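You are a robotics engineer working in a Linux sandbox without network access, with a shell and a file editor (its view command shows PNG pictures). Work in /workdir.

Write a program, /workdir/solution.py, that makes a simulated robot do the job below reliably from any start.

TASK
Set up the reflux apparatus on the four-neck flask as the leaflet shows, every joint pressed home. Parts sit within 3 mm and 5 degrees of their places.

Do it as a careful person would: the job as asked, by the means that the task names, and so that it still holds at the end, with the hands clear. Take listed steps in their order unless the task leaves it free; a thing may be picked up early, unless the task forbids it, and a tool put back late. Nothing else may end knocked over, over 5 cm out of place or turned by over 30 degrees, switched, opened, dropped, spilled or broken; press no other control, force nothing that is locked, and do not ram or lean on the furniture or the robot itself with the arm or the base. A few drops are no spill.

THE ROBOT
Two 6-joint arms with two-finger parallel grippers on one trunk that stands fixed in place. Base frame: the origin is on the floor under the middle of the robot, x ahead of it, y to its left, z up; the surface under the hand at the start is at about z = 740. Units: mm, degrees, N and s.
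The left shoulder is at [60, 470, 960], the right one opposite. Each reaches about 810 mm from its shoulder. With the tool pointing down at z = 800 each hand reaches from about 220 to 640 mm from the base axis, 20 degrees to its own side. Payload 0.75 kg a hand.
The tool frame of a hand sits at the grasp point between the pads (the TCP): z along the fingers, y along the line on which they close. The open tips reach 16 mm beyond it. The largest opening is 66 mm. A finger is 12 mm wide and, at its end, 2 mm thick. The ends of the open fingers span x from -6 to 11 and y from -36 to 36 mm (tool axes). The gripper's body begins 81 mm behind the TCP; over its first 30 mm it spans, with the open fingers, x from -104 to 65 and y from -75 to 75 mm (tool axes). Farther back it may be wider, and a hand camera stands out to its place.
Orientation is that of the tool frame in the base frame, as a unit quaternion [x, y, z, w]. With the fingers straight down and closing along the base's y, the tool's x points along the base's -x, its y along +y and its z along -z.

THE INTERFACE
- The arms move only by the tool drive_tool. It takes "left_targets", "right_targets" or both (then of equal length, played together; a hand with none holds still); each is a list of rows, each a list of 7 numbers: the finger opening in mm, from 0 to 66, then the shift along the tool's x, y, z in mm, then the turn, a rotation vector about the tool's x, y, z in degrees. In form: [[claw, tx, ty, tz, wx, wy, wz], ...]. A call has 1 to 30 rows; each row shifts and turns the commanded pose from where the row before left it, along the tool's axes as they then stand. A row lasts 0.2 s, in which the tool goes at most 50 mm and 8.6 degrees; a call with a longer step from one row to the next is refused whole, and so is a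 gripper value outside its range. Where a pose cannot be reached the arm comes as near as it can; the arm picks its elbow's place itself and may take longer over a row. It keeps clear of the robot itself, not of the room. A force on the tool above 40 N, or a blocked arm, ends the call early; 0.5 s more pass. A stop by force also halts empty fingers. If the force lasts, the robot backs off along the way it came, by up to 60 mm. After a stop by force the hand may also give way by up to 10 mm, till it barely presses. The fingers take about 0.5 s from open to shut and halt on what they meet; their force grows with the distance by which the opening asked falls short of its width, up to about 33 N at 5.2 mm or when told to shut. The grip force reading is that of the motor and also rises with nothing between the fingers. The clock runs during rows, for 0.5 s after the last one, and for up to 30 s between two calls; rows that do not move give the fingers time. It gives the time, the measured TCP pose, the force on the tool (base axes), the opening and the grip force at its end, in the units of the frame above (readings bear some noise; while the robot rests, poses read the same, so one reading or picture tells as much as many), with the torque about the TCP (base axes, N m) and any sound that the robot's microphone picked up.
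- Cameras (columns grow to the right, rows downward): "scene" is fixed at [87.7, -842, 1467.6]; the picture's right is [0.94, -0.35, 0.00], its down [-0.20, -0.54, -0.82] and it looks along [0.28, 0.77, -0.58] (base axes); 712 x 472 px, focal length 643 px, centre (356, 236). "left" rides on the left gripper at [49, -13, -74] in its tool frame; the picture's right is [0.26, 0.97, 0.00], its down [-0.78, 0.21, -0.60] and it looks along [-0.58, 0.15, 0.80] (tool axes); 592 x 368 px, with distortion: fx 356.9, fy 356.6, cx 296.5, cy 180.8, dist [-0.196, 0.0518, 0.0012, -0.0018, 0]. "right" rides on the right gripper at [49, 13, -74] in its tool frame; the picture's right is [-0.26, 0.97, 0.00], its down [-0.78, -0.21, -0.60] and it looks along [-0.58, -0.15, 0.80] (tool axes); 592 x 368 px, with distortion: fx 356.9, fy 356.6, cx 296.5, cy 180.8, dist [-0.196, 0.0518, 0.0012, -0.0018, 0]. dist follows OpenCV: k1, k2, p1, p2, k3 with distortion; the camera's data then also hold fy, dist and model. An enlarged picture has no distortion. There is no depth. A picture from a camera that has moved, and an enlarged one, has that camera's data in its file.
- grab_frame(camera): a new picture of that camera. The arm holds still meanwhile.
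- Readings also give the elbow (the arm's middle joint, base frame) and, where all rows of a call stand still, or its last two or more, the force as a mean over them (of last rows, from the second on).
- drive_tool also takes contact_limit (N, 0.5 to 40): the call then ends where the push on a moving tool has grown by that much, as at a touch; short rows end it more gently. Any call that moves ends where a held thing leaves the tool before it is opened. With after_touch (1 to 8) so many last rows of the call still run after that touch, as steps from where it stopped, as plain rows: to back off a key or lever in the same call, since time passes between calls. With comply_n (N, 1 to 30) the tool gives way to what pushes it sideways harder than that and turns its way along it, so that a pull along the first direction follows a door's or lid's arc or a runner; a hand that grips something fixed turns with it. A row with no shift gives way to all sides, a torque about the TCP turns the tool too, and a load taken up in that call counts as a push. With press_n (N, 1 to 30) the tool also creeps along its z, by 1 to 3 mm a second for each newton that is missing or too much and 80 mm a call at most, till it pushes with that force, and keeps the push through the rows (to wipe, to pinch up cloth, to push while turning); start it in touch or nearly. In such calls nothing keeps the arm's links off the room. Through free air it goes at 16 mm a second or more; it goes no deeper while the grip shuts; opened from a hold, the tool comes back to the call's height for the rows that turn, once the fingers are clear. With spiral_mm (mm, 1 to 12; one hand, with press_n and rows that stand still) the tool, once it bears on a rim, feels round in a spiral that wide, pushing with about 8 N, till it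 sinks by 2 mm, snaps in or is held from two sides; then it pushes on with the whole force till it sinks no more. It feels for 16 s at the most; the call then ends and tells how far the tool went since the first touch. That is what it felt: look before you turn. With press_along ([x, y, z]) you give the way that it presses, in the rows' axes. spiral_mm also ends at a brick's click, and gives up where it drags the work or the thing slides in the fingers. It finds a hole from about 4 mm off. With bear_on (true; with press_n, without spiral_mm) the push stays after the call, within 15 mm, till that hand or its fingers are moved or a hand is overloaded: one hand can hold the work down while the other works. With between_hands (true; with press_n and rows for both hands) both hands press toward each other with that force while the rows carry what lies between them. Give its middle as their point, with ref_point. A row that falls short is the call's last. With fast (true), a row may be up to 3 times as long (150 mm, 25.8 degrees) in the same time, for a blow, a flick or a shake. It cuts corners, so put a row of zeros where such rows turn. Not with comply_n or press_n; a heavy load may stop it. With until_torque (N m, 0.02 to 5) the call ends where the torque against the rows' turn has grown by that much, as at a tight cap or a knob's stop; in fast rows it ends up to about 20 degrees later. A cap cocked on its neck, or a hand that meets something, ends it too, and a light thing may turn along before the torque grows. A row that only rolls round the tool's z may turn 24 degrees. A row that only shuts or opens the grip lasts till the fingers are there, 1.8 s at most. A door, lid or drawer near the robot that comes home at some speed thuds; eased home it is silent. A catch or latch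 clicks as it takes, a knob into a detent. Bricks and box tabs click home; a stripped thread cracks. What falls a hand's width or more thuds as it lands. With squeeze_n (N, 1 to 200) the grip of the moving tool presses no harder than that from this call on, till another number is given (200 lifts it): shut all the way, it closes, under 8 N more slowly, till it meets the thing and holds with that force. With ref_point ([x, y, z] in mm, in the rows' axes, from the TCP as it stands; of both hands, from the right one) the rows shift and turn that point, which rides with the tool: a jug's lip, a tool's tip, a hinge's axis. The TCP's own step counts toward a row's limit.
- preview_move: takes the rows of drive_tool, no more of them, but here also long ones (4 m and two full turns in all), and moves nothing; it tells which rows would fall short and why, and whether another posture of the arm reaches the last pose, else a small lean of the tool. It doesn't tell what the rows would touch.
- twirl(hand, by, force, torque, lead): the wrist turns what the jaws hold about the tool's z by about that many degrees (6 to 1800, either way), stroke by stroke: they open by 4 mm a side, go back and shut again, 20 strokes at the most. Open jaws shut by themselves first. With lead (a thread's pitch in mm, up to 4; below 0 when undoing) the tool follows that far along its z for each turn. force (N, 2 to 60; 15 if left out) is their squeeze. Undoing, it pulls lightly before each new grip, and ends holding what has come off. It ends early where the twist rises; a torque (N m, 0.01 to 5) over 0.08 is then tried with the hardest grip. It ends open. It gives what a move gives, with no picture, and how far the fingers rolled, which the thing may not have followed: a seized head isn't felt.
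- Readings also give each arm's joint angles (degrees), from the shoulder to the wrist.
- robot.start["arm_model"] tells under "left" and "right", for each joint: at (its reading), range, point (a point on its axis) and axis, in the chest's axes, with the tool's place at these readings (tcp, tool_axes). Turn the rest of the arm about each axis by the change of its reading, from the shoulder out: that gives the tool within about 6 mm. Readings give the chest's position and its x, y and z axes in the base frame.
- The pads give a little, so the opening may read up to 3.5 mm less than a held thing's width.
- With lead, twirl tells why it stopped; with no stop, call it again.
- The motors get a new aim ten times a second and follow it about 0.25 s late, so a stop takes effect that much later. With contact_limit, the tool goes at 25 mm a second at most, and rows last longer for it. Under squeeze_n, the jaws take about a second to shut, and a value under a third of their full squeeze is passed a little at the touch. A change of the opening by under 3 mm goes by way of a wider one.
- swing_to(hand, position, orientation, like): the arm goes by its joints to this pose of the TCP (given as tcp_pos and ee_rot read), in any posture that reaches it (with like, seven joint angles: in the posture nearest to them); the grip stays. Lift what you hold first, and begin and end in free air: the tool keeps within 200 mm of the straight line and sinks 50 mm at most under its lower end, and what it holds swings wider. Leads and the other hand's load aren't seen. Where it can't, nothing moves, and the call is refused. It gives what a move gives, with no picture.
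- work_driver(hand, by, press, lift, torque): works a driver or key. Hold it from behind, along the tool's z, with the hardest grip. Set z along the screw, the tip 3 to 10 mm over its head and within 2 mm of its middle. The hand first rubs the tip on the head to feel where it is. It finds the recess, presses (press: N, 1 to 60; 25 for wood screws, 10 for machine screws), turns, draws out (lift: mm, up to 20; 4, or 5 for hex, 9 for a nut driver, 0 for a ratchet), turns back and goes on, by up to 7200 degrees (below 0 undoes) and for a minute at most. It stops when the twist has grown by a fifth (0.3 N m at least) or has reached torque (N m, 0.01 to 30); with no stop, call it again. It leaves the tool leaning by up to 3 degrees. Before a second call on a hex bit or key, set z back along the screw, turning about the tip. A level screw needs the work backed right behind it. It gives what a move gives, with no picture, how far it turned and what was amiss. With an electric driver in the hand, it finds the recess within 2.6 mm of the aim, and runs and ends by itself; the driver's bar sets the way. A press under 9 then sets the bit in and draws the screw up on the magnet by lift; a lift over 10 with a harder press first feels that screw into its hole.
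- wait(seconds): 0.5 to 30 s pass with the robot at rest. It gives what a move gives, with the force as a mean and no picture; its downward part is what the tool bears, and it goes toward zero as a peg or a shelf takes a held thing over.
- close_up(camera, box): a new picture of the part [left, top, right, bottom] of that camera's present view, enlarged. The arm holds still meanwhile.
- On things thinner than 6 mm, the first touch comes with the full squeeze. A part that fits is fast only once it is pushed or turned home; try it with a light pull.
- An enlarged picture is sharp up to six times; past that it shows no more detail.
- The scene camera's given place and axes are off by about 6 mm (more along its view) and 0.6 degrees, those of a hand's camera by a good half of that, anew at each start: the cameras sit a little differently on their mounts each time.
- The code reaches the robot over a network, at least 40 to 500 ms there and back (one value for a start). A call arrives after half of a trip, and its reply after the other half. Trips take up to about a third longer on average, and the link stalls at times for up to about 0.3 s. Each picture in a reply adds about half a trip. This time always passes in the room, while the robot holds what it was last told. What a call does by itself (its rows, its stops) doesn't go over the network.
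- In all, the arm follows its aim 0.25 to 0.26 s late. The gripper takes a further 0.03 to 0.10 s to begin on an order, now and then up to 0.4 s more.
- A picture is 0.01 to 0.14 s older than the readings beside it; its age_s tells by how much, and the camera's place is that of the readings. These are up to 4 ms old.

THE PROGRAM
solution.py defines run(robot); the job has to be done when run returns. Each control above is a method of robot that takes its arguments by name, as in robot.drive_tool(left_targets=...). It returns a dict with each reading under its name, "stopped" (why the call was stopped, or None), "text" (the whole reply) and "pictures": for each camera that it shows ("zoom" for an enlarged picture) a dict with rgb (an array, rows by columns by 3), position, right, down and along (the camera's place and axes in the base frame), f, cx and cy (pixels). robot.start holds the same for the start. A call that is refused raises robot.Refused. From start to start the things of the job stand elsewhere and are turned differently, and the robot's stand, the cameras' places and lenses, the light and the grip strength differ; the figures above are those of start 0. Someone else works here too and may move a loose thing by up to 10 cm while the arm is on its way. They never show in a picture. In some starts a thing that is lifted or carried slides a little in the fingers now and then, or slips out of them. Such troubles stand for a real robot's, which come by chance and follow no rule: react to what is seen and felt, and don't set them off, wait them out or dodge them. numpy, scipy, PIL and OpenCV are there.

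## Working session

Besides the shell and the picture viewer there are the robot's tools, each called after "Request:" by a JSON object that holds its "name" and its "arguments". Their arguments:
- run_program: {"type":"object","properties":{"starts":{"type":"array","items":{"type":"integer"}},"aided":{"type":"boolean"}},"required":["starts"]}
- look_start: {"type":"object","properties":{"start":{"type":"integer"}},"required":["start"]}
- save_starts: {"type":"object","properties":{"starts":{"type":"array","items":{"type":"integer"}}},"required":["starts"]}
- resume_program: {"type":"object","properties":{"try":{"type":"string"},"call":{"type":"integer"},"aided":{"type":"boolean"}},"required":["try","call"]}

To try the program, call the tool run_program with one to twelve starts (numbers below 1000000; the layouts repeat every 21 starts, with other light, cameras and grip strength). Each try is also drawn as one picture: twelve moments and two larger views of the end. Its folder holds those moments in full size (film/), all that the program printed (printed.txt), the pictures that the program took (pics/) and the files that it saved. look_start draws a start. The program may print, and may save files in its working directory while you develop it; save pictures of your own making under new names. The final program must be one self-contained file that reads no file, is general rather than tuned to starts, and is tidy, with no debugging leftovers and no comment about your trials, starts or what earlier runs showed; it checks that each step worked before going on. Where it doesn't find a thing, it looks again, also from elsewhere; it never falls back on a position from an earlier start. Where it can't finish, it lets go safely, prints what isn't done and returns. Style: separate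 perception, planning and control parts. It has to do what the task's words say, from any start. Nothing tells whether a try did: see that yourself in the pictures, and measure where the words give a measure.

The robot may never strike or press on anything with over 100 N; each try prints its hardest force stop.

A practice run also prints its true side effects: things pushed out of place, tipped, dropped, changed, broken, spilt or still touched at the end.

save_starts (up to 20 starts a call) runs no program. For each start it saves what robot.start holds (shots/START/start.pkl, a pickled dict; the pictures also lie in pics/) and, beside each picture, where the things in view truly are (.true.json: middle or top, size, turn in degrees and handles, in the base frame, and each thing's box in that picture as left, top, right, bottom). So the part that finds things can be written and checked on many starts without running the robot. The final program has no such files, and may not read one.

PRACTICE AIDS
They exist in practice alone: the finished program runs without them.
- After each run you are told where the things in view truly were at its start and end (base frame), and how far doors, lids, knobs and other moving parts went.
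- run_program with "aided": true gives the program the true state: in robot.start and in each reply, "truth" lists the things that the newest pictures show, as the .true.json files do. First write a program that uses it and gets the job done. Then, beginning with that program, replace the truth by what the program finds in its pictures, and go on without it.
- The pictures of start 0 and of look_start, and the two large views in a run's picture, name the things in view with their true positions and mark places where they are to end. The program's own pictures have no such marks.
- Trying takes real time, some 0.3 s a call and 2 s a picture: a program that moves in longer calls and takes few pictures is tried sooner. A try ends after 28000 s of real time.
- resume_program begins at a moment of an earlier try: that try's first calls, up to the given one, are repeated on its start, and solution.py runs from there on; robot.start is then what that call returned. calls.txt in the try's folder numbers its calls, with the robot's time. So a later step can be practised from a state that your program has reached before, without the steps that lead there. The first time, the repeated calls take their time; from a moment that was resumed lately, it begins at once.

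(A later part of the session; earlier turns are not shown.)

```bash
cd /workdir; cat src/40_space.py src/45_grasps.py
```

```text
# --------------------------------------------------------------------------
# Planning: paths, grasps, viewpoints and places
# --------------------------------------------------------------------------
class Space:
    """How far one arm, with its opening and its load, stays from everything else."""

    FAR = 40.0
    LEAST_ROOM = 6.0
    SINGULAR = 12.0
    NEAREST_LOAD = 235.0

    def __init__(self, kinematics, hand, obstacles, opening, load=None):
        self.kinematics, self.obstacles = kinematics, obstacles
        balls = hand_balls(hand, opening)
        self.bulky = balls[balls[:, 2] < -70][:-3]
        self.load = np.zeros((0, 4)) if load is None else load
        self.centres = np.r_[balls[:, :3], self.load[:, :3]]
        self.radii = np.r_[balls[:, 3] + balls[:, 4], self.load[:, 3]]

    def _free(self, centres, radii):
        return self.obstacles.distance(centres, radii, self.FAR).min(-1)

    def hand_clearance(self, tool):
        return self._free(carry(tool, self.centres), self.radii)

    def arm_clearance(self, q):
        """Of the links from the room, and of the hand from its own arm; negative past a joint's end."""
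        room = self.kinematics.room(q)
        tool, links, radius = link_balls(self.kinematics, np.nan_to_num(q))
        own = np.r_[self.bulky[:, :4], self.load]
        apart = norm(carry(tool, own[:, :3])[..., None, :] - links[..., None, 1:, :]) - own[:, 3:] - radius
        behind = carry(tool, self.centres[[0, -1]])[..., 0].min(-1) - 40
        free = np.minimum.reduce([self._free(links, radius + 12), 5 * apart.min((-1, -2)), behind])
        return np.where(room > self.LEAST_ROOM, free, -50.0)

    def clearance(self, q):
        return np.minimum(self.arm_clearance(q), self.hand_clearance(self.kinematics.forward(np.nan_to_num(q))))

    def steady(self, q):
        """Whether postures keep away from a stretched wrist, where small moves need large turns."""
        return np.abs(np.nan_to_num(q[..., 4])) > self.SINGULAR + 4


class Router:
    """Grows two trees of postures toward each other, then cuts the path short."""

    REACH = np.array([7.0, 7.0, 6.0, 3.0, 3.5, 1.5])    # mm of travel for each degree
    WIDE = 28.0

    def __init__(self, space, start, goal):
        self.space, self.ends = space, np.array([start, goal])
        self.slack = np.maximum(space.clearance(self.ends), -15) - 1
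        self.places = self._landmarks(self.ends)

    def _landmarks(self, q):
        return carry(self.space.kinematics.forward(q), [(0, 0, 0), (-90, 0, -110), (0, 70, -80)])

    def _length(self, step):
        return norm(step * self.REACH)

    def _clear_share(self, a, b):
        """The share of the way from a to b that keeps its distance, which grows away from the ends."""
        count = int(self._length(b - a) / 14) + 1
        q = a + (b - a) * np.arange(1, count + 1)[:, None] / count
        away = norm(self._landmarks(q)[:, None] - self.places).max(-1)
        fine = self.space.clearance(q) >= np.minimum((self.slack + 0.2 * away).min(1), self.WIDE)
        if abs(b[3] - a[3]) > 0.4 * abs(b[4] - a[4]):
            fine &= np.abs(q[:, 4]) > min(self.space.SINGULAR, np.abs(self.ends[:, 4]).min() - 1)
        if len(self.space.load):
            loads = carry(self.space.kinematics.forward(np.r_[self.ends, q]), self.space.load[:, :3].mean(0))
            fine &= loads[2:, 0] > min(self.space.NEAREST_LOAD + 40, loads[:2, 0].min() - 10)
        return 1.0 if fine.all() else max(0, fine.argmin() - 1) / count

    def _sample(self, rng):
        share = rng.random()
        spread = rng.choice([0.25, 0.6, 1.2]) * np.array([25, 25, 25, 40, 40, 50])
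        return self.ends[0] + share * (self.ends[1] - self.ends[0]) + spread * rng.normal(size=6) - [0, 8, 4, 0, 0, 0]

    def _grow(self, tree, target):
        nearest = min(tree, key=lambda path: self._length(path[-1] - target))
        share = self._clear_share(nearest[-1], target)
        if share > 0:
            tree.append(nearest + [nearest[-1] + share * (target - nearest[-1])])
        return share

    def search(self, rng, tries):
        if self._clear_share(*self.ends) == 1:
            return list(self.ends)
        trees = [[[self.ends[0]]], [[self.ends[1]]]]
        for turn in range(tries):
            first, second = trees[turn % 2], trees[1 - turn % 2]
            if self._grow(first, self._sample(rng)) > 0 and self._grow(second, first[-1][-1]) == 1:
                return self._shorten(trees[0][-1] + trees[1][-1][-2::-1], rng)
        return None

    def _shorten(self, path, rng):
        for _ in range(30):
            if len(path) < 3:
                break
            i, j = sorted(rng.choice(len(path) - 1, 2, replace=False))
            a, b = (path[k] + share * (path[k + 1] - path[k]) for k, share in zip((i, j), rng.random(2)))
            if self._clear_share(a, b) == 1:
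                path = path[:i + 1] + [a, b] + path[j + 1:]
        k = 1
        while k < len(path) - 1:
            if self._clear_share(path[k - 1], path[k + 1]) == 1:
                del path[k]
            else:
                k += 1
        return path
NO_WAY = -1000.0
BACK = 45.0         # mm that a hand comes straight in, and goes straight out
HOVER = 18.0        # mm between a part's tip and its socket before it goes in


@dataclass
class Grasps:
    """Ways to hold a part. Those of one kind differ only by a turn about the part's axis."""
    holds: np.ndarray       # the tool's pose in the part's frame
    widths: np.ndarray
    merits: np.ndarray
    kinds: np.ndarray

    def __getitem__(self, index):
        return Grasps(self.holds[index], self.widths[index], self.merits[index], self.kinds[index])

    @classmethod
    def repeated(cls, hold, width, count):
        return cls(np.tile(hold, (count, 1, 1)), np.full(count, width), np.zeros(count), np.zeros(count, int))


@cache
def grasps_of(name, fine=False):
    """All grasps across a part's axis: by height, by slant to the axis, by depth in the fingers and by turn."""
    shape, rows = PARTS[name], []
    slants = np.arange(10, 171, 10) if fine else np.array([20, 40, 55, 70, 90, 115, 140])
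    for low, high, radius in shape.grips:
        heights = np.arange(high, low + 3, -2.5) if high - low < 20 else np.arange(high - 6, low + 3, -12)
        height, slant, depth = combinations(heights, np.r_[0, slants, -slants, 180], (7, 11.5))
        cosine, sine = np.cos(np.radians(slant)), np.abs(np.sin(np.radians(slant)))
        down, up = (np.minimum((16 + way * np.sign(cosine) * depth) / (np.abs(cosine) + 1e-6), 6 / (sine + 1e-6))
                    for way in (-1, 1))
        contact = np.minimum(height + up, high) - np.maximum(height - down, low)
        merit = np.minimum(contact, 14) / 9 - np.abs(height - shape.middle) / 150 - 0.7 * (depth > 10)
        merit += 0.3 * ((slant > -100) & (slant < 30))
        rows.append(np.c_[height, slant, depth, np.full(len(height), 2 * radius), merit][contact > 6.5])
    rows = np.concatenate(rows)
    kinds, turns = combinations(np.arange(len(rows)), np.arange(0, 360, 7.5 if fine else 15))
    height, slant, depth, widths, merits = rows[kinds].T
    holds = lifted(upright(0, 0, height, turns) @ pose(about(1, 180 - slant)), -depth)
    grasps = Grasps(holds, widths, merits, kinds)
    return grasps[hand_gaps('right', holds[:, None], widths + 4, shape.solids, 2).min((1, 2)) > -0.3]


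@dataclass
class Reach:
    """How an arm takes a part from a place, or brings it there."""
    hand: str
    frame: np.ndarray       # of the part in that place
    hold: np.ndarray
    width: float
    opening: float
    posture: np.ndarray
    lift: np.ndarray        # the straight move that frees the part from the place
    merit: float
    host: str = 'stand'     # the thing that the place belongs to
    direct: bool = False    # whether the same hold brings the part home


@dataclass
class Options:
    """Grasps of a part in places, rated for one hand."""
    hand: str
    frames: np.ndarray
    grasps: Grasps
    lift: np.ndarray
    merits: np.ndarray
    postures: np.ndarray
    openings: np.ndarray

    @property
    def possible(self):
        return self.merits > NO_WAY / 2

    def reach(self, i, more=0.0):
        return Reach(self.hand, self.frames[i], self.grasps.holds[i], self.grasps.widths[i], self.openings[i],
                     self.postures[i], self.lift, self.merits[i] + more)

    def best(self, more=0.0):
        total = self.merits + more
        if total.max(initial=NO_WAY) < NO_WAY / 2:
            return None
        return self.reach(total.argmax(), (total - self.merits)[total.argmax()])


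class Assessor:
    """Rates grasps for one hand: coming in open, and going out shut along a lift."""

    SPARES = (26, 13)       # mm by which the fingers open wider than what they hold

    def __init__(self, kinematics, hand, q, obstacles, slack=0.0):
        self.kinematics, self.hand, self.q, self.obstacles, self.slack = kinematics, hand, q, obstacles, slack
        self.tips = hand_balls(hand, 0)[:, 2] > -10

    def _roughly_free(self, tools):
        bulk = np.array([(0, 62, -83, 24), (0, -62, -83, 24), (-98, 0, -111, 36), (-5, 0, -172, 42), (48, 0, -82, 15)])
        return self.obstacles.distance(carry(tools, bulk[:, :3]), bulk[:, 3], 1).min(1) + self.slack > 0

    def _comfort(self, ways, openings):
        gaps = hand_gaps(self.hand, ways, openings, self.obstacles, 13).min(1) + self.slack
        near, far = gaps[:, self.tips].min(1), gaps[:, ~self.tips].min(1)
        return np.where(np.minimum(near, far) > 0.3, np.sqrt(np.clip(near / 4, 0, 1)) + np.clip(far / 12, 0, 1), NO_WAY)

    def _arm_merits(self, ways):
        """For the better of both wrist postures along ways of the tool: its merit, and its start."""
        kinematics = self.kinematics
        paths = kinematics.nearest(ways[:, None], kinematics.postures(ways[:, 0])[:, :, None])
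        bent = np.nan_to_num(paths[..., 4] * np.sign(paths[..., :1, 4])) - Space.SINGULAR - 4
        ease = np.minimum(kinematics.room(paths) - Space.LEAST_ROOM, bent).min(-1)
        links, space = np.full(ease.shape, -1.0), Space(kinematics, self.hand, self.obstacles, Arm.WIDEST)
        links[ease > 0] = space.arm_clearance(paths[ease > 0][:, [0, 3, 6]]).min(-1)
        travel = norm(np.nan_to_num(paths[:, :, 0]) - self.q) / 400
        merits = np.where(links > 0, np.minimum(links / 20, 1) + np.minimum(ease / 15, 1) - travel, NO_WAY)
        return merits.max(1), paths[np.arange(len(ways)), merits.argmax(1), 0]

    def options(self, name, frames, grasps, lift):
        frames, count = np.broadcast_to(frames, grasps.holds.shape), len(grasps.holds)
        options = Options(self.hand, frames, grasps, lift, np.full(count, NO_WAY), np.zeros((count, 6)), np.zeros(count))
        tools = frames @ grasps.holds
        chosen = np.nonzero(self.kinematics.room(self.kinematics.postures(tools)).max(1) > Space.LEAST_ROOM)[0]
        chosen = chosen[self._roughly_free(tools[chosen])]
        ways = np.stack([tools[chosen], *(lifted(tools[chosen], -share * BACK) for share in (0.3, 0.65, 1)),
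                         *(shifted(tools[chosen], share * lift) for share in (0.3, 0.65, 1))], 1)
        merits, options.postures[chosen] = self._arm_merits(ways)
        good = merits > NO_WAY / 2
        merits[good] += self._comfort(ways[good][:, [0, 4, 5, 6]], grasps.widths[chosen[good]])
        for spare in self.SPARES:
            good = (merits > NO_WAY / 2) & (options.merits[chosen] < merits + 2 + spare / 40)
            some, opening = chosen[good], grasps.widths[chosen[good]] + spare
            merit = merits[good] + self._comfort(ways[good, :4], opening) + spare / 40
            own = hand_gaps(self.hand, inverse(frames[some])[:, None] @ ways[good, :3], opening, PARTS[name].solids, 2)
            better = (merit > np.maximum(options.merits[some], NO_WAY / 2)) & (own.min((1, 2)) + self.slack > 1.5)
            options.merits[some[better]], options.openings[some[better]] = merit[better], opening[better]
        return options


def shared_gaps(hand, hold, width, grasps):
    """The gaps that the other hand, taking these grasps, keeps from this one as it holds and leaves."""
    least = Assessor.SPARES[1]
    balls = [(lifted(hold, -back), hand_balls(hand, width + spare)) for back, spare in ((0, 0), (0, least), (BACK / 3, least))]
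    giver = sum((Solids.balls(b[:, :3], b[:, 3] + b[:, 4]).at(frame) for frame, b in balls), Solids())
    gaps = hand_gaps(other(hand), grasps.holds[:, None], grasps.widths, giver, 10).min((1, 2))
    ways = np.stack([lifted(grasps.holds[gaps > 2], -back) for back in (0, BACK / 3, BACK)], 1)
    coming = hand_gaps(other(hand), ways, grasps.widths[gaps > 2] + least, giver, 10).min((1, 2))
    gaps[gaps > 2] = np.minimum(gaps[gaps > 2], coming)
    return gaps
```

```bash
cd /workdir; cat src/47_planner.py
```

```text
class Surroundings:
    """What stands in the arms' way, for the world as it is known."""

    # Out of the other arm's way, and out of the scene camera's view of the table.
    PARKED = {'left': np.array([10.0, -35, 125, 0, 70, 0]), 'right': np.array([82.0, -35, 125, 0, 70, 0])}

    def __init__(self, world, arms):
        self.world, self.arms = world, arms
        self.rng = np.random.default_rng(0)
        self.lacking = set()        # things that have not been found, and so may stand anywhere

    @property
    def postures(self):
        return {hand: arm.q for hand, arm in self.arms.items()}

    def room(self, without=()):
        """All that stands in the way, but for the arms and what they hold."""
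        held = [name for name, holder in self.world.holders.items() if holder]
        solids = self.world.solids(self.postures, [*without, *held]) + PLATFORM + TABLETOP
        x, y = self.world.frame('leaflet')[:2, 3] if 'leaflet' in self.world.anchors else (620, 0)
        for beside in (-700, 700) + (-280, 0, 280) * ('leaflet' not in self.world.anchors):
            solids += SHAPES['leaflet'].solids.at(upright(x, y + beside, TABLE, 0))
        return solids + Solids(pose(place=(x + 197, 0, 1000)), (100, 1500, 1000, 0, 0))

    def load(self, hand):
        """Balls, in the tool's frame, that cover what a hand holds."""
        loads = [np.c_[carry(self.world.local(name), SHAPES[name].balls[:, :3]), SHAPES[name].balls[:, 3]]
                 for name, holder in self.world.holders.items() if holder == hand]
        return np.concatenate([np.zeros((0, 4)), *loads])

    def arm(self, hand, q=None, opening=None):
        """An arm with its load, as it stands in the other's way."""
        q = self.arms[hand].q if q is None else q
        kinematics, load = self.world.kinematics(hand), self.load(hand)
        solids = arm_solids(kinematics, hand, q, opening or self.arms[hand].width)
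        return solids + Solids.balls(carry(kinematics.forward(q), load[:, :3]), load[:, 3])

    def space(self, hand, also=Solids()):
        obstacles = self.room() + self.arm(other(hand)) + also
        return Space(self.world.kinematics(hand), hand, obstacles, self.arms[hand].width, self.load(hand))

    def _unseen(self):
        """The layer above the table in which lacking things may stand."""
        heights = [SHAPES[name].length + 20 if name in PARTS else 250 for name in self.lacking]
        return Solids(pose(place=(500, 0, TABLE)), (300, 1500, max(heights), 0, 0)) if heights else Solids()

    def route(self, hand, posture, also=Solids(), tries=400):
        """Corner postures of a clear way for an arm, or None."""
        space, start = self.space(hand, also + self._unseen()), self.arms[hand].q
        if space.clearance(np.array([start, posture])).min() < -10:
            space = self.space(hand, also)
        return Router(space, start, posture).search(self.rng, tries)

    def stand_off(self, reach, distances):
        """The distances and postures at which a hand stops on its straight way in: far off if it can, and near."""
        kinematics, backs = self.world.kinematics(reach.hand), np.arange(BACK, max(distances) + 1, 5)
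        path = [reach.posture]
        for back in backs:
            path.append(kinematics.nearest(lifted(reach.frame @ reach.hold, -back), path[-1]))
        obstacles = self.room() + self.arm(other(reach.hand))
        space = Space(kinematics, reach.hand, obstacles, reach.opening)
        clearances = space.clearance(np.array(path[1:]))
        free = np.logical_and.accumulate((clearances > min(clearances[0] - 2, 8)) & space.steady(np.array(path[1:])))
        far = [(backs[i], path[i + 1]) for i in np.nonzero(free & np.isin(backs, distances))[0][-1:]]
        return far + [(BACK, path[1])]

    def sweep(self, reach):
        """An arm as it will stand when it has put a part down, and when it has drawn back."""
        kinematics = self.world.kinematics(reach.hand)
        path = kinematics.nearest(lifted(reach.frame @ reach.hold, [0, -BACK]), reach.posture)
        return sum((arm_solids(kinematics, reach.hand, q, reach.opening) for q in path), Solids())

    def viewpoints(self, hand, points, about_things=(), doubt=np.eye(3), also=Solids(), nearest=230.0):
        """Postures, the best first, from which a hand's camera sees the points and lessens a doubt most."""
        count, kinematics, arm, middle = 1500, self.world.kinematics(hand), self.arms[hand], points.mean(0)
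        bearing, dip, roll, aside, over, away = self.rng.uniform(
            (-180, 0, -180, -0.15, -0.25, nearest), (180, 80, 180, 0.15, -0.05, nearest + 250), (count, 6)).T
        turns = about(2, bearing) @ about(1, 90 + dip) @ about(2, np.where(np.arange(count) % 3, roll / 4 - 90, roll))
        eyes = pose(turns, middle - away[:, None] * np.einsum('nij,nj->ni', turns, unit(np.c_[aside, over, np.ones(count)])))
        q = kinematics.postures(eyes @ inverse(self.world.mount(hand))).reshape(-1, 6)
        space = self.space(hand, also + self._unseen())
        q = q[(kinematics.room(q) > 10) & space.steady(q)]
        q = q[space.clearance(q) > 25]
        places = (kinematics.forward(q) @ self.world.mount(hand))[:, :3, 3]
        screens = self.world.screens(hand, self.postures, {h: a.width for h, a in self.arms.items()}, about_things)
        shown = in_sight(np.tile(points, (len(q), 1)), np.repeat(places, len(points), 0), screens, clear=3)
        along = unit(middle - places)
        gain = 8 * (np.eye(3) - along[:, :, None] * along[:, None]) / np.trace(doubt)
        left = np.trace(np.linalg.solve(np.eye(3) + doubt @ gain, doubt), axis1=1, axis2=2) / np.trace(doubt)
        merits = 3 * shown.reshape(-1, len(points)).mean(1) - 3 * left - norm(middle - places) / 400 - norm(q - arm.q) / 300
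        return [(merits[i], hand, q[i]) for i in np.argsort(-merits)[:4]]


class Planner(Surroundings):
    """Chooses the part to move next, and the hand, the grasp and the place for it."""

    def _supposing(self, seated=(), gone=(), placed=None):
        """A planner for the world with some parts home, taken away or placed elsewhere."""
        planner = copy.copy(self)
        planner.world = copy.deepcopy(self.world)
        for name in seated:
            planner.world.put(name, planner.seat(name), np.ones(6))
        for name in gone:
            planner.world.forget(name)
        for name, frame in (placed or {}).items():
            planner.world.put(name, frame, np.ones(6))
        return planner

    def _some(self, merits, count):
        """The indices of a varied choice among the good ones."""
        order = np.argsort(-merits - self.rng.uniform(0, 1.5, len(merits)))[:count]
        return order[merits[order] > NO_WAY / 2]

    def _assessor(self, hand, name, slack=0.0):
        beside = arm_solids(self.world.kinematics(other(hand)), other(hand), self.PARKED[other(hand)], Arm.WIDEST)
        return Assessor(self.world.kinematics(hand), hand, self.arms[hand].q, self.room([name]) + beside, slack)

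    def _in_hand(self, name):
        hand = self.world.holders[name]
        return hand, inverse(self.world.local(name)), self.arms[hand].width + 1

    def _balls(self, name, frames):
        return carry(frames, SHAPES[name].balls[:, :3]), SHAPES[name].balls[:, 3]

    def seat(self, name):
        """The frame that a part has when it is home."""
        host, socket = SEATS[name]
        mouth = self.world.frame(host) @ SHAPES[host].sockets[socket]
        return lifted(mouth, -PARTS[name].depth) @ pose(about(2, FACINGS.get(name, 0)))

    def _loose(self, but=None):
        return [name for name in PARTS if name in self.world.anchors and not self.world.holders[name] and name != but]

    def _burdened(self, name):
        """Whether another part rests on this one."""
        centres, radii = self._balls(name, self.world.frame(name))
        for second in self._loose(name):
            others, sizes = self._balls(second, self.world.frame(second))
            between = others[:, None] - centres
            gaps = norm(between) - radii - sizes[:, None]
            if gaps.min() < 2 and unit(between.reshape(-1, 3)[gaps.argmin()])[2] > 0.5:
                return True
        return False

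    def way_out(self, name):
        """The straight move that frees a part from where it rests, or None."""
        frame = self.world.frame(name)
        if self._burdened(name):
            return None
        sleeves = [self.world.frame(host) @ mouth for host in self.world.anchors
                   for mouth in SHAPES[host].sockets.values() if host != name and not self.world.holders[host]]
        for x, y, z in (carry(inverse(frame), mouth[:3, 3]) for mouth in sleeves):
            if np.hypot(x, y) < 8 and 0 < z < PARTS[name].depth + 5:
                return frame[:3, 2] * (z + HOVER)
        bearing, lean = combinations(np.arange(0, 360, 30), (0, 25, 50))
        lifts = 35 * (about(2, bearing) @ about(1, lean))[..., 2]
        frames = shifted(frame, lifts[:, None] * np.array([0.15, 0.3, 0.65, 1])[:, None])
        gaps = self.world.solids(self.postures, [name]).distance(*self._balls(name, frames), far=8).min(-1)
        return lifts[(gaps.sum(1) - lean / 8).argmax()]

    def _picks(self, name, fine):
        """Both hands' options for picking a part up, if there is any."""
        lift = self.way_out(name)
        picks = [self._assessor(hand, name).options(name, self.world.frame(name), grasps_of(name, fine), lift)
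                 for hand in HANDS if lift is not None]
        return [options for options in picks if options.possible.any()]

    def _can_pick(self, name):
        return bool(self._picks(name, False) or self._picks(name, True))

    def in_the_way(self, todo):
        """The part that has to be set aside first, so that each can be picked up in its turn; or None."""
        for i, name in enumerate(todo):
            if self._supposing(seated=todo[:i])._can_pick(name):
                continue
            if self._can_pick(name):
                return name
            centres, radii = self._balls(name, self.world.frame(name))
            near = sorted((second for second in todo if second != name), key=lambda second: SHAPES[second].solids.at(
                self.world.frame(second)).distance(centres, radii, 300).min())
            for gone in (near[:1], near[1:2], near[:2], near[:3]):
                if gone and self._supposing(gone=gone)._can_pick(name):
                    return next(filter(self._can_pick, gone), None)
        return None

    def _at_seat(self, hand, name, frames, grasps, slack=0.0):
        lift = self.seat(name)[:3, 2] * (PARTS[name].depth + HOVER)
        return self._assessor(hand, name, slack).options(name, frames, grasps, lift)

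    def _seating_merits(self, hand, name, faced, grasps, wanted):
        """For each wanted grasp, how well it would bring the part home."""
        merits = np.full(len(wanted), NO_WAY)
        tried = wanted if faced else np.isin(grasps.kinds, grasps.kinds[wanted])
        merits[tried] = self._at_seat(hand, name, self.seat(name), grasps[tried]).merits + grasps.merits[tried]
        best_of_kind = np.full(len(wanted), NO_WAY)
        np.maximum.at(best_of_kind, grasps.kinds, merits)
        return merits if faced else best_of_kind[grasps.kinds]

    def seating(self, name, faced):
        """How the hand that holds a part brings it home, or None."""
        hand, hold, width = self._in_hand(name)
        frames = self.seat(name) @ pose(about(2, np.arange(0, 1 if faced else 360, 5)))
        reach = self._at_seat(hand, name, frames, Grasps.repeated(hold, width, len(frames)), slack=2.0).best()
        return reach and replace(reach, host=SEATS[name][0], direct=True)

    def _for_passing(self, name, faced, picks):
        """For each of a hand's picks, how well the other hand could take over and bring the part home."""
        grasps = grasps_of(name)
        seats = self._seating_merits(other(picks.hand), name, faced, grasps, np.ones(len(grasps.kinds), bool))
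        onward, takers = np.zeros(len(picks.merits)), self._some(seats, 150)
        for i in self._some(picks.merits + picks.grasps.merits, 25):
            gaps = shared_gaps(picks.hand, picks.grasps.holds[i], picks.grasps.widths[i], grasps[takers])
            onward[i] = np.max((seats[takers] + gaps / 3)[gaps > 2], initial=0)
        return onward + picks.grasps.merits

    def picking(self, name, faced, homeward=True, shun=()):
        """How to pick a part up, best so that the same grasp brings it home; or None."""
        picks = []
        for fine in (False, True):
            picks, found = self._picks(name, fine) or picks, []
            for options in picks:
                for failed in shun:
                    alike = angle_between((options.frames @ options.grasps.holds)[:, :3, 2], (failed.frame @ failed.hold)[:3, 2])
                    options.merits -= 1.5 * (alike < 25) * (failed.hand == options.hand)
                found.append(options.best(self._seating_merits(options.hand, name, faced, options.grasps, options.possible)
                                          if homeward else options.grasps.merits))
            if any(found):
                return replace(max(filter(None, found), key=lambda reach: reach.merit), direct=homeward)
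        found = [options.best(self._for_passing(name, faced, options)) for options in picks]
        return max(found, key=lambda reach: reach.merit, default=None)

    def handover(self, name, faced):
        """The giver's and the taker's reach for passing a part to the other hand in the air, or None."""
        giver, hold, width = self._in_hand(name)
        taker, grasps, room = other(giver), grasps_of(name), self.room([name])
        seats = self._seating_merits(taker, name, faced, grasps, np.ones(len(grasps.kinds), bool))
        onward = np.where(seats > NO_WAY / 2, seats, grasps.merits - 4)
        some = self._some(onward, 2500)
        gaps = shared_gaps(giver, hold, width, grasps[some])
        onward = np.where(gaps > 3, onward[some] + gaps / 3, NO_WAY)
        middles = self.rng.uniform((270, -260, 860), (430, 260, 1120), (5000, 3))
        frames = lifted(pose(Rotation.random(len(middles), self.rng).as_matrix(), middles), -hold[2, 3])
        frames = frames[room.distance(*self._balls(name, frames)).min(1) > 35]
        giving, taking = (Assessor(self.world.kinematics(hand), hand, self.arms[hand].q, room, slack)
                          for hand, slack in ((giver, 2.0), (taker, 0.0)))
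        gifts = giving.options(name, frames, Grasps.repeated(hold, width, len(frames)), 0 * UP)
        a, b = combinations(self._some(gifts.merits, 150), self._some(onward, 40))
        takes = taking.options(name, frames[a], grasps[some[b]], 0 * UP)
        for i in self._some(gifts.merits[a] + takes.merits + onward[b], 60):
            gift, take = (replace(reach, opening=reach.width + Assessor.SPARES[1])
                          for reach in (gifts.reach(a[i]), takes.reach(i)))
            if self._links_clear(gift, take) and self._links_clear(take, gift):
                return gift, replace(take, direct=seats[some[b[i]]] > NO_WAY / 2)
        return None

    def _links_clear(self, moving, resting):
        """Whether the links of an arm that comes or goes straight keep clear of the other arm."""
        kinematics = self.world.kinematics(moving.hand)
        path = kinematics.nearest(lifted(moving.frame @ moving.hold, [0, -BACK]), moving.posture)
        standing = arm_solids(self.world.kinematics(resting.hand), resting.hand, resting.posture, resting.opening)
        return Space(kinematics, moving.hand, standing, moving.opening).arm_clearance(path).min() > 10

    def _rests(self, name):
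        """Free places for a part, in cups and on the table: their hosts, frames and merits."""
        shape, count = PARTS[name], 4000
        x, y, yaw, roll, fall = self.rng.uniform((-150, -380, 0, 0, 0), (110, 330, 360, 360, 6), (count, 5)).T
        tilt = self.rng.choice([90, 0] if name != 'thermometer' else [90], count)
        frames = lifted(upright(x, y, 0, yaw) @ pose(about(1, tilt) @ about(2, roll)), -shape.middle)
        centres, radii = self._balls(name, frames)
        frames[:, 2, 3] = np.where(tilt, frames[:, 2, 3] - (centres[..., 2] - radii).min(1) + fall, 0)
        frames = self.world.frame('stand') @ frames
        free = self.world.solids(self.postures, [name]).distance(*self._balls(name, frames)).min(1)
        free[centres[..., 0].min(1) < -165] = 0
        steady = np.where(tilt, 1 - fall / 4, 2 if shape.length < 100 else -1)
        hosts, merits = ['stand'] * count, np.where(free > 20, free / 50 + steady, NO_WAY)
        for host, place in CUPS.get(shape.foot, ()):
            if host in self.world.anchors:
                turned = self.world.frame(host) @ upright(*place, np.arange(0, 360, 10))
                free = self.world.solids(self.postures, [name, host]).distance(*self._balls(name, turned)).min(1)
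                hosts, frames = hosts + [host] * len(turned), np.r_[frames, turned]
                merits = np.r_[merits, np.where(free > 15, free / 50 + 4, NO_WAY)]
        return hosts, frames, merits

    def resting(self, name, todo, faced, origin):
        """How the hand that holds a part sets it down, best where it can be taken straight home from; or None."""
        hand, hold, width = self._in_hand(name)
        hosts, frames, merits = self._rests(name)
        middles = carry(frames, PARTS[name].middle * UP)[:, :2]
        merits[norm(frames[:, :2, 3] - origin[:2, 3]) < 80] -= 10
        for second in ['stand', *self._loose(name)]:
            apart = norm(middles - carry(self.world.frame(second), SHAPES[second].middle * UP)[:2])
            merits -= np.maximum((190 if second == 'stand' else 130) - apart, 0) / 20
        lift = UP * (min(PARTS[name].depth, 70) + HOVER)
        options = self._assessor(hand, name, slack=1.0).options(name, frames, Grasps.repeated(hold, width, len(frames)), lift)
        merits, first = merits + options.merits - np.abs(middles[:, 1] - self.seat(name)[1, 3]) / 200, None
        for _ in range(6):
            i = merits.argmax()
            if merits[i] < NO_WAY / 2:
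                break
            reach = replace(options.reach(i), host=hosts[i])
            later = self._supposing(seated=todo[:todo.index(name)], placed={name: frames[i]}).picking(name, faced)
            if later and later.direct:
                return replace(reach, direct=True)
            first = first or reach
            merits[norm(middles - middles[i]) < 70] = NO_WAY
        return first
```

```bash
cd /workdir; cat src/60_arm.py; cat dev/devrun.py dev/look.py dev/load.py
```

```text
# --------------------------------------------------------------------------
# Control
# --------------------------------------------------------------------------
class Setback(Exception):
    """A step did not come out as it was meant to."""


class Body:
    """The robot with both its arms, and the sounds that it has heard."""

    def __init__(self, robot):
        self.robot, self.sounds = robot, []
        self.arms = {hand: Arm(self, hand) for hand in HANDS}

    def call(self, control, **arguments):
        try:
            reply = getattr(self.robot, control)(**arguments)
        except self.robot.Refused as refusal:
            raise Setback(f'{control} was refused: {refusal}') from refusal
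        for hand, arm in self.arms.items():
            if hand + '_tcp_pos' in reply:
                arm.read(reply)
        for heard in re.findall('^heard:(.*)', reply.get('text', ''), re.MULTILINE):
            self.sounds += re.findall('[a-z]+', heard)
        return reply


class Arm:
    """Drives one arm by its joints, making up for their sag and their friction."""

    SAG = np.array([0, 0.16, 0.15, 0.5, 0.35, 0.5])             # degrees for each N m of weight
    FRICTION = np.array([0.33, 0.25, 0.47, 0.12, 0.04, 0.12])   # degrees
    LOADED_FRICTION = np.array([0, 0.055, 0, 0, 0, 0])          # degrees for each N m
    WIDEST = 66.0

    def __init__(self, body, hand):
        self.body, self.hand = body, hand
        self.kinematics = Kinematics(body.robot.start, hand)
        self.side = np.zeros(6)         # the way that each joint moved last
        self.claw = self.WIDEST
        self.read(body.robot.start)
        self.aim = self.q + self._lead(self.q)

    def read(self, reply):
        self.q, self.width = self.kinematics.read(reply, self.hand), reply[self.hand + '_grip_width']

    def _lead(self, q):
        """How far the command has to lie ahead of joints that move the way they last did."""
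        loads = self.kinematics.loads(q)
        return -self.SAG * loads + (self.FRICTION + self.LOADED_FRICTION * np.abs(loads)) * self.side

    def _rows(self, aims):
        """Rows from the present command through the aims, rounded as the robot rounds them."""
        rows, last, commanded = [], self.aim, self.kinematics.forward(self.aim)
        for aim in aims:
            step = gap(self.kinematics.forward(last), self.kinematics.forward(aim))
            count = int(max(norm(step[:3]) / 47, norm(step[3:]) / 8.2)) + 1
            for share in np.arange(1, count + 1) / count:
                move = inverse(commanded) @ self.kinematics.forward(last + share * (aim - last))
                shift, turn = move[:3, 3].round(1), turn_of(move[:3, :3]).round(2)
                commanded = commanded @ pose(rotation(turn), shift)
                rows.append([float(value) for value in (self.claw, *shift, *turn)])
            last = aim
        return rows

    def _send(self, aims):
        rows = self._rows(aims)
        for first in range(0, len(rows), 30):
            reply = self.body.call('drive_tool', **{self.hand + '_targets': rows[first:first + 30]})
            if reply['stopped']:
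                self.aim, self.side = self.q.copy(), np.zeros(6)
                raise Setback(f"the {self.hand} arm was stopped: {reply['stopped']}")
        self.aim = aims[-1]

    def follow(self, path, free=True):
        """Goes by way of these postures. In free air, what is missed corrects the reckoned command."""
        if not (self.kinematics.room(np.array(path)) > 0.5).all():
            raise Setback(f'the {self.hand} arm cannot reach there')
        aims, travel = [], np.abs(path[-1] - self.q).max()
        for q, step in zip(path, np.diff(np.r_[[self.q], path], axis=0)):
            self.side = np.where(np.abs(step) > 0.01, np.sign(step), self.side)
            aims.append(q + self._lead(q))
        self._send(aims)
        miss = self.q - path[-1]
        if free:
            self.aim = self.aim + miss * min(1.0, 0.5 + travel / 10)
        if np.abs(miss).max() > 6:
            raise Setback(f'the {self.hand} arm did not get where it was sent')

    def travel(self, corners, speed=1.0):
        """Goes along straight lines between postures, easing into and out of each call."""
        fine = [self.q]
        for a, b in zip([self.q, *corners], corners):
            count = int(np.abs(b - a).max()) + 1
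            fine += list(a + (b - a) * np.arange(1, count + 1)[:, None] / count)
        fine = np.array(fine)
        steps = gap(self.kinematics.forward(fine[:-1]), self.kinematics.forward(fine[1:]))
        times = np.maximum.reduce([norm(steps[:, :3]) / 36, norm(steps[:, 3:]) / 7, np.abs(np.diff(fine, axis=0)).max(1) / 8])
        clock = np.r_[0, np.cumsum(times / speed + 1e-6)]
        halts = clock[np.abs(fine[:, 4]) > Space.SINGULAR + 6]
        legs = np.linspace(0, clock[-1], int(clock[-1] / 20) + 2)
        legs[1:-1] = [halts[np.abs(halts - moment).argmin()] if len(halts) else moment for moment in legs[1:-1]]
        for begin, end in itertools.pairwise(np.unique(legs)):
            count = int(end - begin) + 4
            pace = np.minimum(np.minimum(np.arange(count) + 1, count - np.arange(count)) / 4, 1)
            moments = begin + (end - begin) * np.cumsum(pace) / pace.sum()
            self.follow(np.stack([np.interp(moments, clock, angles) for angles in fine.T], 1))

    def line(self, kinematics, tool, pace=12.0, free=True):
        """Goes straight to a pose of the tool, as the given kinematics has it, at some mm a row."""
        here = kinematics.forward(self.q)
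        step, path = gap(here, tool), [self.q]
        count = int(max(norm(step[:3]) / pace, norm(step[3:]) / 4)) + 2
        for share in np.arange(1, count + 1) / count:
            path.append(kinematics.nearest(nudged(here, step * share ** 2 * (3 - 2 * share)), path[-1]))
        self.follow(path[1:], free)

    def edge(self, kinematics, tool, point, free=True):
        """A small move that brings a point of the tool to its place, without reversing a stiff joint for a trifle."""
        def apart(start, end):
            return np.concatenate([carry(end, point) - carry(start, point), gap(start, end)[..., 3:]], -1)

        here = kinematics.forward(self.q)
        slopes, wanted = 100 * apart(here, kinematics.forward(self.q + 0.01 * np.eye(6))).T, apart(here, tool)
        used = np.ones(6, bool)
        for _ in range(4):
            step = np.zeros(6)
            step[used] = np.linalg.lstsq(slopes[:, used], wanted, rcond=0.003)[0]
            used[:3] &= ~((step * self.side < 0) & (np.abs(step) < 0.35))[:3]
        self.follow([self.q + share * step for share in (0.6, 1)], free)

    def relax(self):
        """Takes off the push on whatever the tool touches."""
        self.side = np.zeros(6)
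        self._send([self.q + self._lead(self.q)])

    def grip(self, opening):
        self.claw = float(np.clip(opening, 0, self.WIDEST))
        self._send([self.aim] * 3)
"""dev harness: runs src/ with tracing into log.txt and labelled views into views.pkl"""
import load,functools,traceback
from load import *
NAMES={'red septum':'septum','thermometer adapter':'adapter','dropping funnel':'funnel','bulb condenser':'condenser','yellow thermometer':'thermometer','green stopper':'stopper','drying tube':'drying tube'}
S=dict(depth=0,t=0,calls=0,pics=0,job=None,truth={},views=[],cpu=time.process_time())
def log(*a): print('%4d %4.0f %3.0f'%(S['calls'],S['t'],time.process_time()-S['cpu']),' '*S['depth']+' '.join(str(x) for x in a),file=S['log'],flush=True)
def desc(r):
    if isinstance(r,Reach):
        z=r.hold[:3,2]; a=angle_between(z,-UP)*(1 if r.hold[2,0]<0 else -1); return '<%s h%.0f a%.0f o%.0f m%.1f %s %s q%s>'%(r.hand[0],(r.hold[2,3]+7*z[2]),a,r.opening,r.merit,r.host[:4],r.frame[:3,3].round().astype(int).tolist(),r.posture.round().astype(int).tolist())
    if isinstance(r,(str,bool,np.bool_)): return str(r)
    if isinstance(r,(float,int,np.floating)): return '%.1f'%r
    if isinstance(r,(list,tuple)) and r and isinstance(r[0],str): return ','.join(r)
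    if isinstance(r,(list,tuple)) and r and isinstance(r[0],View): return 'v'+','.join(str(v.i) for v in r[-6:])
    return ''
def trace(cls,name,after=None,quiet=False):
    f=getattr(cls,name)
    @functools.wraps(f)
    def g(self,*a,**k):
        if not quiet: log(name,*filter(None,map(desc,a)))
        S['depth']+=1
        try:
            r=f(self,*a,**k)
            if after: after(self,r,*a,**k)
            return r
        except Setback as e:
            if not getattr(e,'seen',0): log('!!',e); e.seen=1
            raise
        finally: S['depth']-=1
    setattr(cls,name,g)
def centre(name,F):
    off={'funnel':3.5,'condenser':10.5}.get(name,0); L=210 if name=='thermometer' else PARTS[name].length
    return carry(F,(0,off,L/2))
def errors(names=None):
    j=S['job']; E={n:centre(n,j.frame(n))-t['centre'] for n,t in S['truth'].items() if n in j.world.anchors}
    g=np.median(list(E.values()),0) if E else 0
    return ' '.join('%s%s'%(n[:4],(e-g).round().astype(int).tolist()) for n,e in E.items() if not names or n in names)+' gauge %s'%np.round(g)
class Tap:
    def __init__(s,robot): s.robot=robot; s.start=robot.start; s.Refused=robot.Refused; s.note(robot.start)
    def note(s,r):
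        S['t']=r.get('time',S['t'])
        for t in r.get('truth') or []:
            if t['name'] in NAMES: S['truth'][NAMES[t['name']]]=t
    def __getattr__(s,name):
        def call(**kw):
            S['calls']+=1; r=getattr(s.robot,name)(**kw); s.note(r); S['last']=r
            extra=[l for l in r.get('text','').split('\n') if l.startswith('heard') or 'reach' in l or 'short' in l]
            if extra or r.get('stopped'): log('#',name,r.get('stopped'),extra)
            return r
        return call
def flush_views(watch):
    w=watch.world
    for v in S['views']:
        pickle.dump(dict(i=v.i,cam=v.picture.camera,jpg=cv2.imencode('.jpg',v.picture.rgb[...,::-1],[cv2.IMWRITE_JPEG_QUALITY,96,cv2.IMWRITE_JPEG_SAMPLING_FACTOR,cv2.IMWRITE_JPEG_SAMPLING_FACTOR_444])[1],
            picture={k:x for k,x in v.picture.__dict__.items() if k not in('rgb','tones')},marks=v.marks.__dict__,postures=v.postures,openings=v.openings,call=v.call,truth=v.truth,
            world={k:copy.copy(getattr(w,k)) for k in('mean','anchors','holders')},sd=np.sqrt(np.diag(w.covariance)),clutter=(w.clutter.frames,w.clutter.sizes)),S['f'])
    S['f'].flush(); S['views']=[]
def install():
    def viewed(self,v,*a): v.i=S['pics']; v.call=S['calls']; v.truth=(S.get('last') or {}).get('truth'); S['pics']+=1; S['views'].append(v)
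    trace(Watch,'_view',viewed,True)
    f=Arm._send
    def send(self,aims):
        if 'stand' in S['job'].world.anchors and S['job'].surveyed: flush_views(S['job'].watch)
        return f(self,aims)
    Arm._send=send; Job.surveyed=False
    def surveyed(self,r): self.surveyed=True; log(errors())
    trace(Mover,'survey',surveyed)
    trace(Watch,'take_stock',lambda s,r,v:log('lacks',[n for n in SHAPES if n not in s.world.anchors],errors()))
    trace(Mover,'find',lambda s,r,names,*a,**k:log(errors(names)))
    trace(Mover,'look_at',lambda s,r,*a,**k:log('look_at',[(v.i,v.picture.camera) for v in r]),True)
    trace(Handler,'_track',lambda s,r,name,views,*a:log('track',name,r,desc(views),[tuple(map(int,s.world.evidence(name,v))) for v in views],errors([name]) if S['truth'] else ''),True)
    for n in('pick','put','hand_over'): trace(Handler,n)
    trace(Handler,'_grasp',lambda s,r,name,reach:log('width %.1f of %.1f'%(s.arms[reach.hand].width,reach.width)),True)
    trace(Handler,'_take_aim',lambda s,r,name,reach,l:log('aim sd %.2f'%np.sqrt(np.trace(l.doubt())),'change',gap(reach.frame@reach.hold,l.tool(0)).round(1)),True)
    trace(Planner,'in_the_way',lambda s,r,t:log('in_the_way',r),True)
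    def stepped(s,r,h): S.setdefault('steps',[]).append('%.0f:%.1f/%.1f'%(h,r,s.offset()[1]))
    trace(Lowering,'_step',stepped,True)
    d=Lowering.descend
    def descend(s,home):
        S['steps']=[]
        try: return d(s,home)
        finally: log('descend',*S['steps'],'F',np.round(S['last'][s.hand+'_ft_force']))
    Lowering.descend=descend
    trace(Job,'advance',quiet=True)
def run(robot,hook=None):
    S['log']=open('log.txt','w'); S['f']=open('views.pkl','wb'); pickle.dump({k:v if k!='pictures' else {c:{a:(b if a!='rgb' else np.zeros(b.shape,'u1')) for a,b in p.items()} for c,p in v.items()} for k,v in robot.start.items()},S['f'])
    install(); job=S['job']=Job(Tap(robot))
    try: hook(job) if hook else job.run()
    except Exception: log(traceback.format_exc()); print(traceback.format_exc()[-600:])
    finally: flush_views(job.watch); log('end pics',S['pics'])
"""python3 dev/look.py run i j k ...: views with the estimate and the found marks drawn in"""
import sys; sys.path.insert(0,'/workdir/dev')
from load import *
import rec
def read(d):
    start,V=rec.read(d+'/views.pkl'); w=World(start); return w,V
def restore(w,v):
    for k,x in v['world'].items(): setattr(w,k,copy.copy(x))
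    w.clutter=Solids(*v['clutter']); p=Picture.__new__(Picture); p.__dict__.update(v['picture']); p.rgb=rec.rgb(v)
    return View(p,Marks(**v['marks']),v['postures'],v['openings'])
def draw(w,view,k=1.3,outline=True):
    p=view.picture; im=cv2.resize(p.rgb[...,::-1],None,fx=k,fy=k,interpolation=cv2.INTER_CUBIC); eye=w.eye(p.camera,view.postures); sc=w.screens(p.camera,view.postures,view.openings)
    for n in w.anchors if outline else ():
        F=w.frame(n,view.postures); pts,_=visible_outline(p,eye,SHAPES[n],F,sc)
        for u in p.pixels(carry(inverse(eye)@F,pts))*k if len(pts) else (): cv2.circle(im,(int(u[0]*8-4),int(u[1]*8-4)),6,(0,255,0),-1,cv2.LINE_AA,3)
    m=view.marks
    for l,r,s,lv in zip(m.labels,m.rays,m.scores,m.levels):
        if s>.4:
            u=p.pixels(np.r_[r,1])*k; c=(0,0,255) if lv==1 else (255,0,255); cv2.drawMarker(im,(int(u[0]),int(u[1])),c,0,7)
            if lv==1: cv2.putText(im,LABELS[l][:2]+LABELS[l].split()[-1][:2],(int(u[0])+4,int(u[1])),0,.35,c,1)
    return im
if __name__=='__main__':
    d=glob.glob('/workdir/runs/'+sys.argv[1]+'*')[0] if '/' not in sys.argv[1] else sys.argv[1]; w,V=read(d); V={v['i']:v for v in V}; ims=[]
    for a in sys.argv[2:]:
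        i=int(a.rstrip('r')); im=draw(w,restore(w,V[i]),outline=a[-1]!='r'); im=cv2.resize(im,(770,480),interpolation=cv2.INTER_AREA); cv2.putText(im,'%d %s'%(i,V[i]['cam']),(5,18),0,.6,(0,0,255),2); ims.append(im)
    ims+=[ims[0]*0]*(len(ims)%2); cv2.imwrite('/workdir/tmp/v.png',np.vstack([np.hstack(ims[i:i+2]) for i in range(0,len(ims),2)]))
import glob,pickle,sys,time,os,json
def source(upto='99'):
    return [f for f in sorted(glob.glob('/workdir/src/*.py')) if os.path.basename(f)[:2]<=upto]
for _f in source(os.environ.get('UPTO','99')): exec(compile(open(_f).read(),_f,'exec'),globals())
np.set_printoptions(precision=2,suppress=True,linewidth=200)
```

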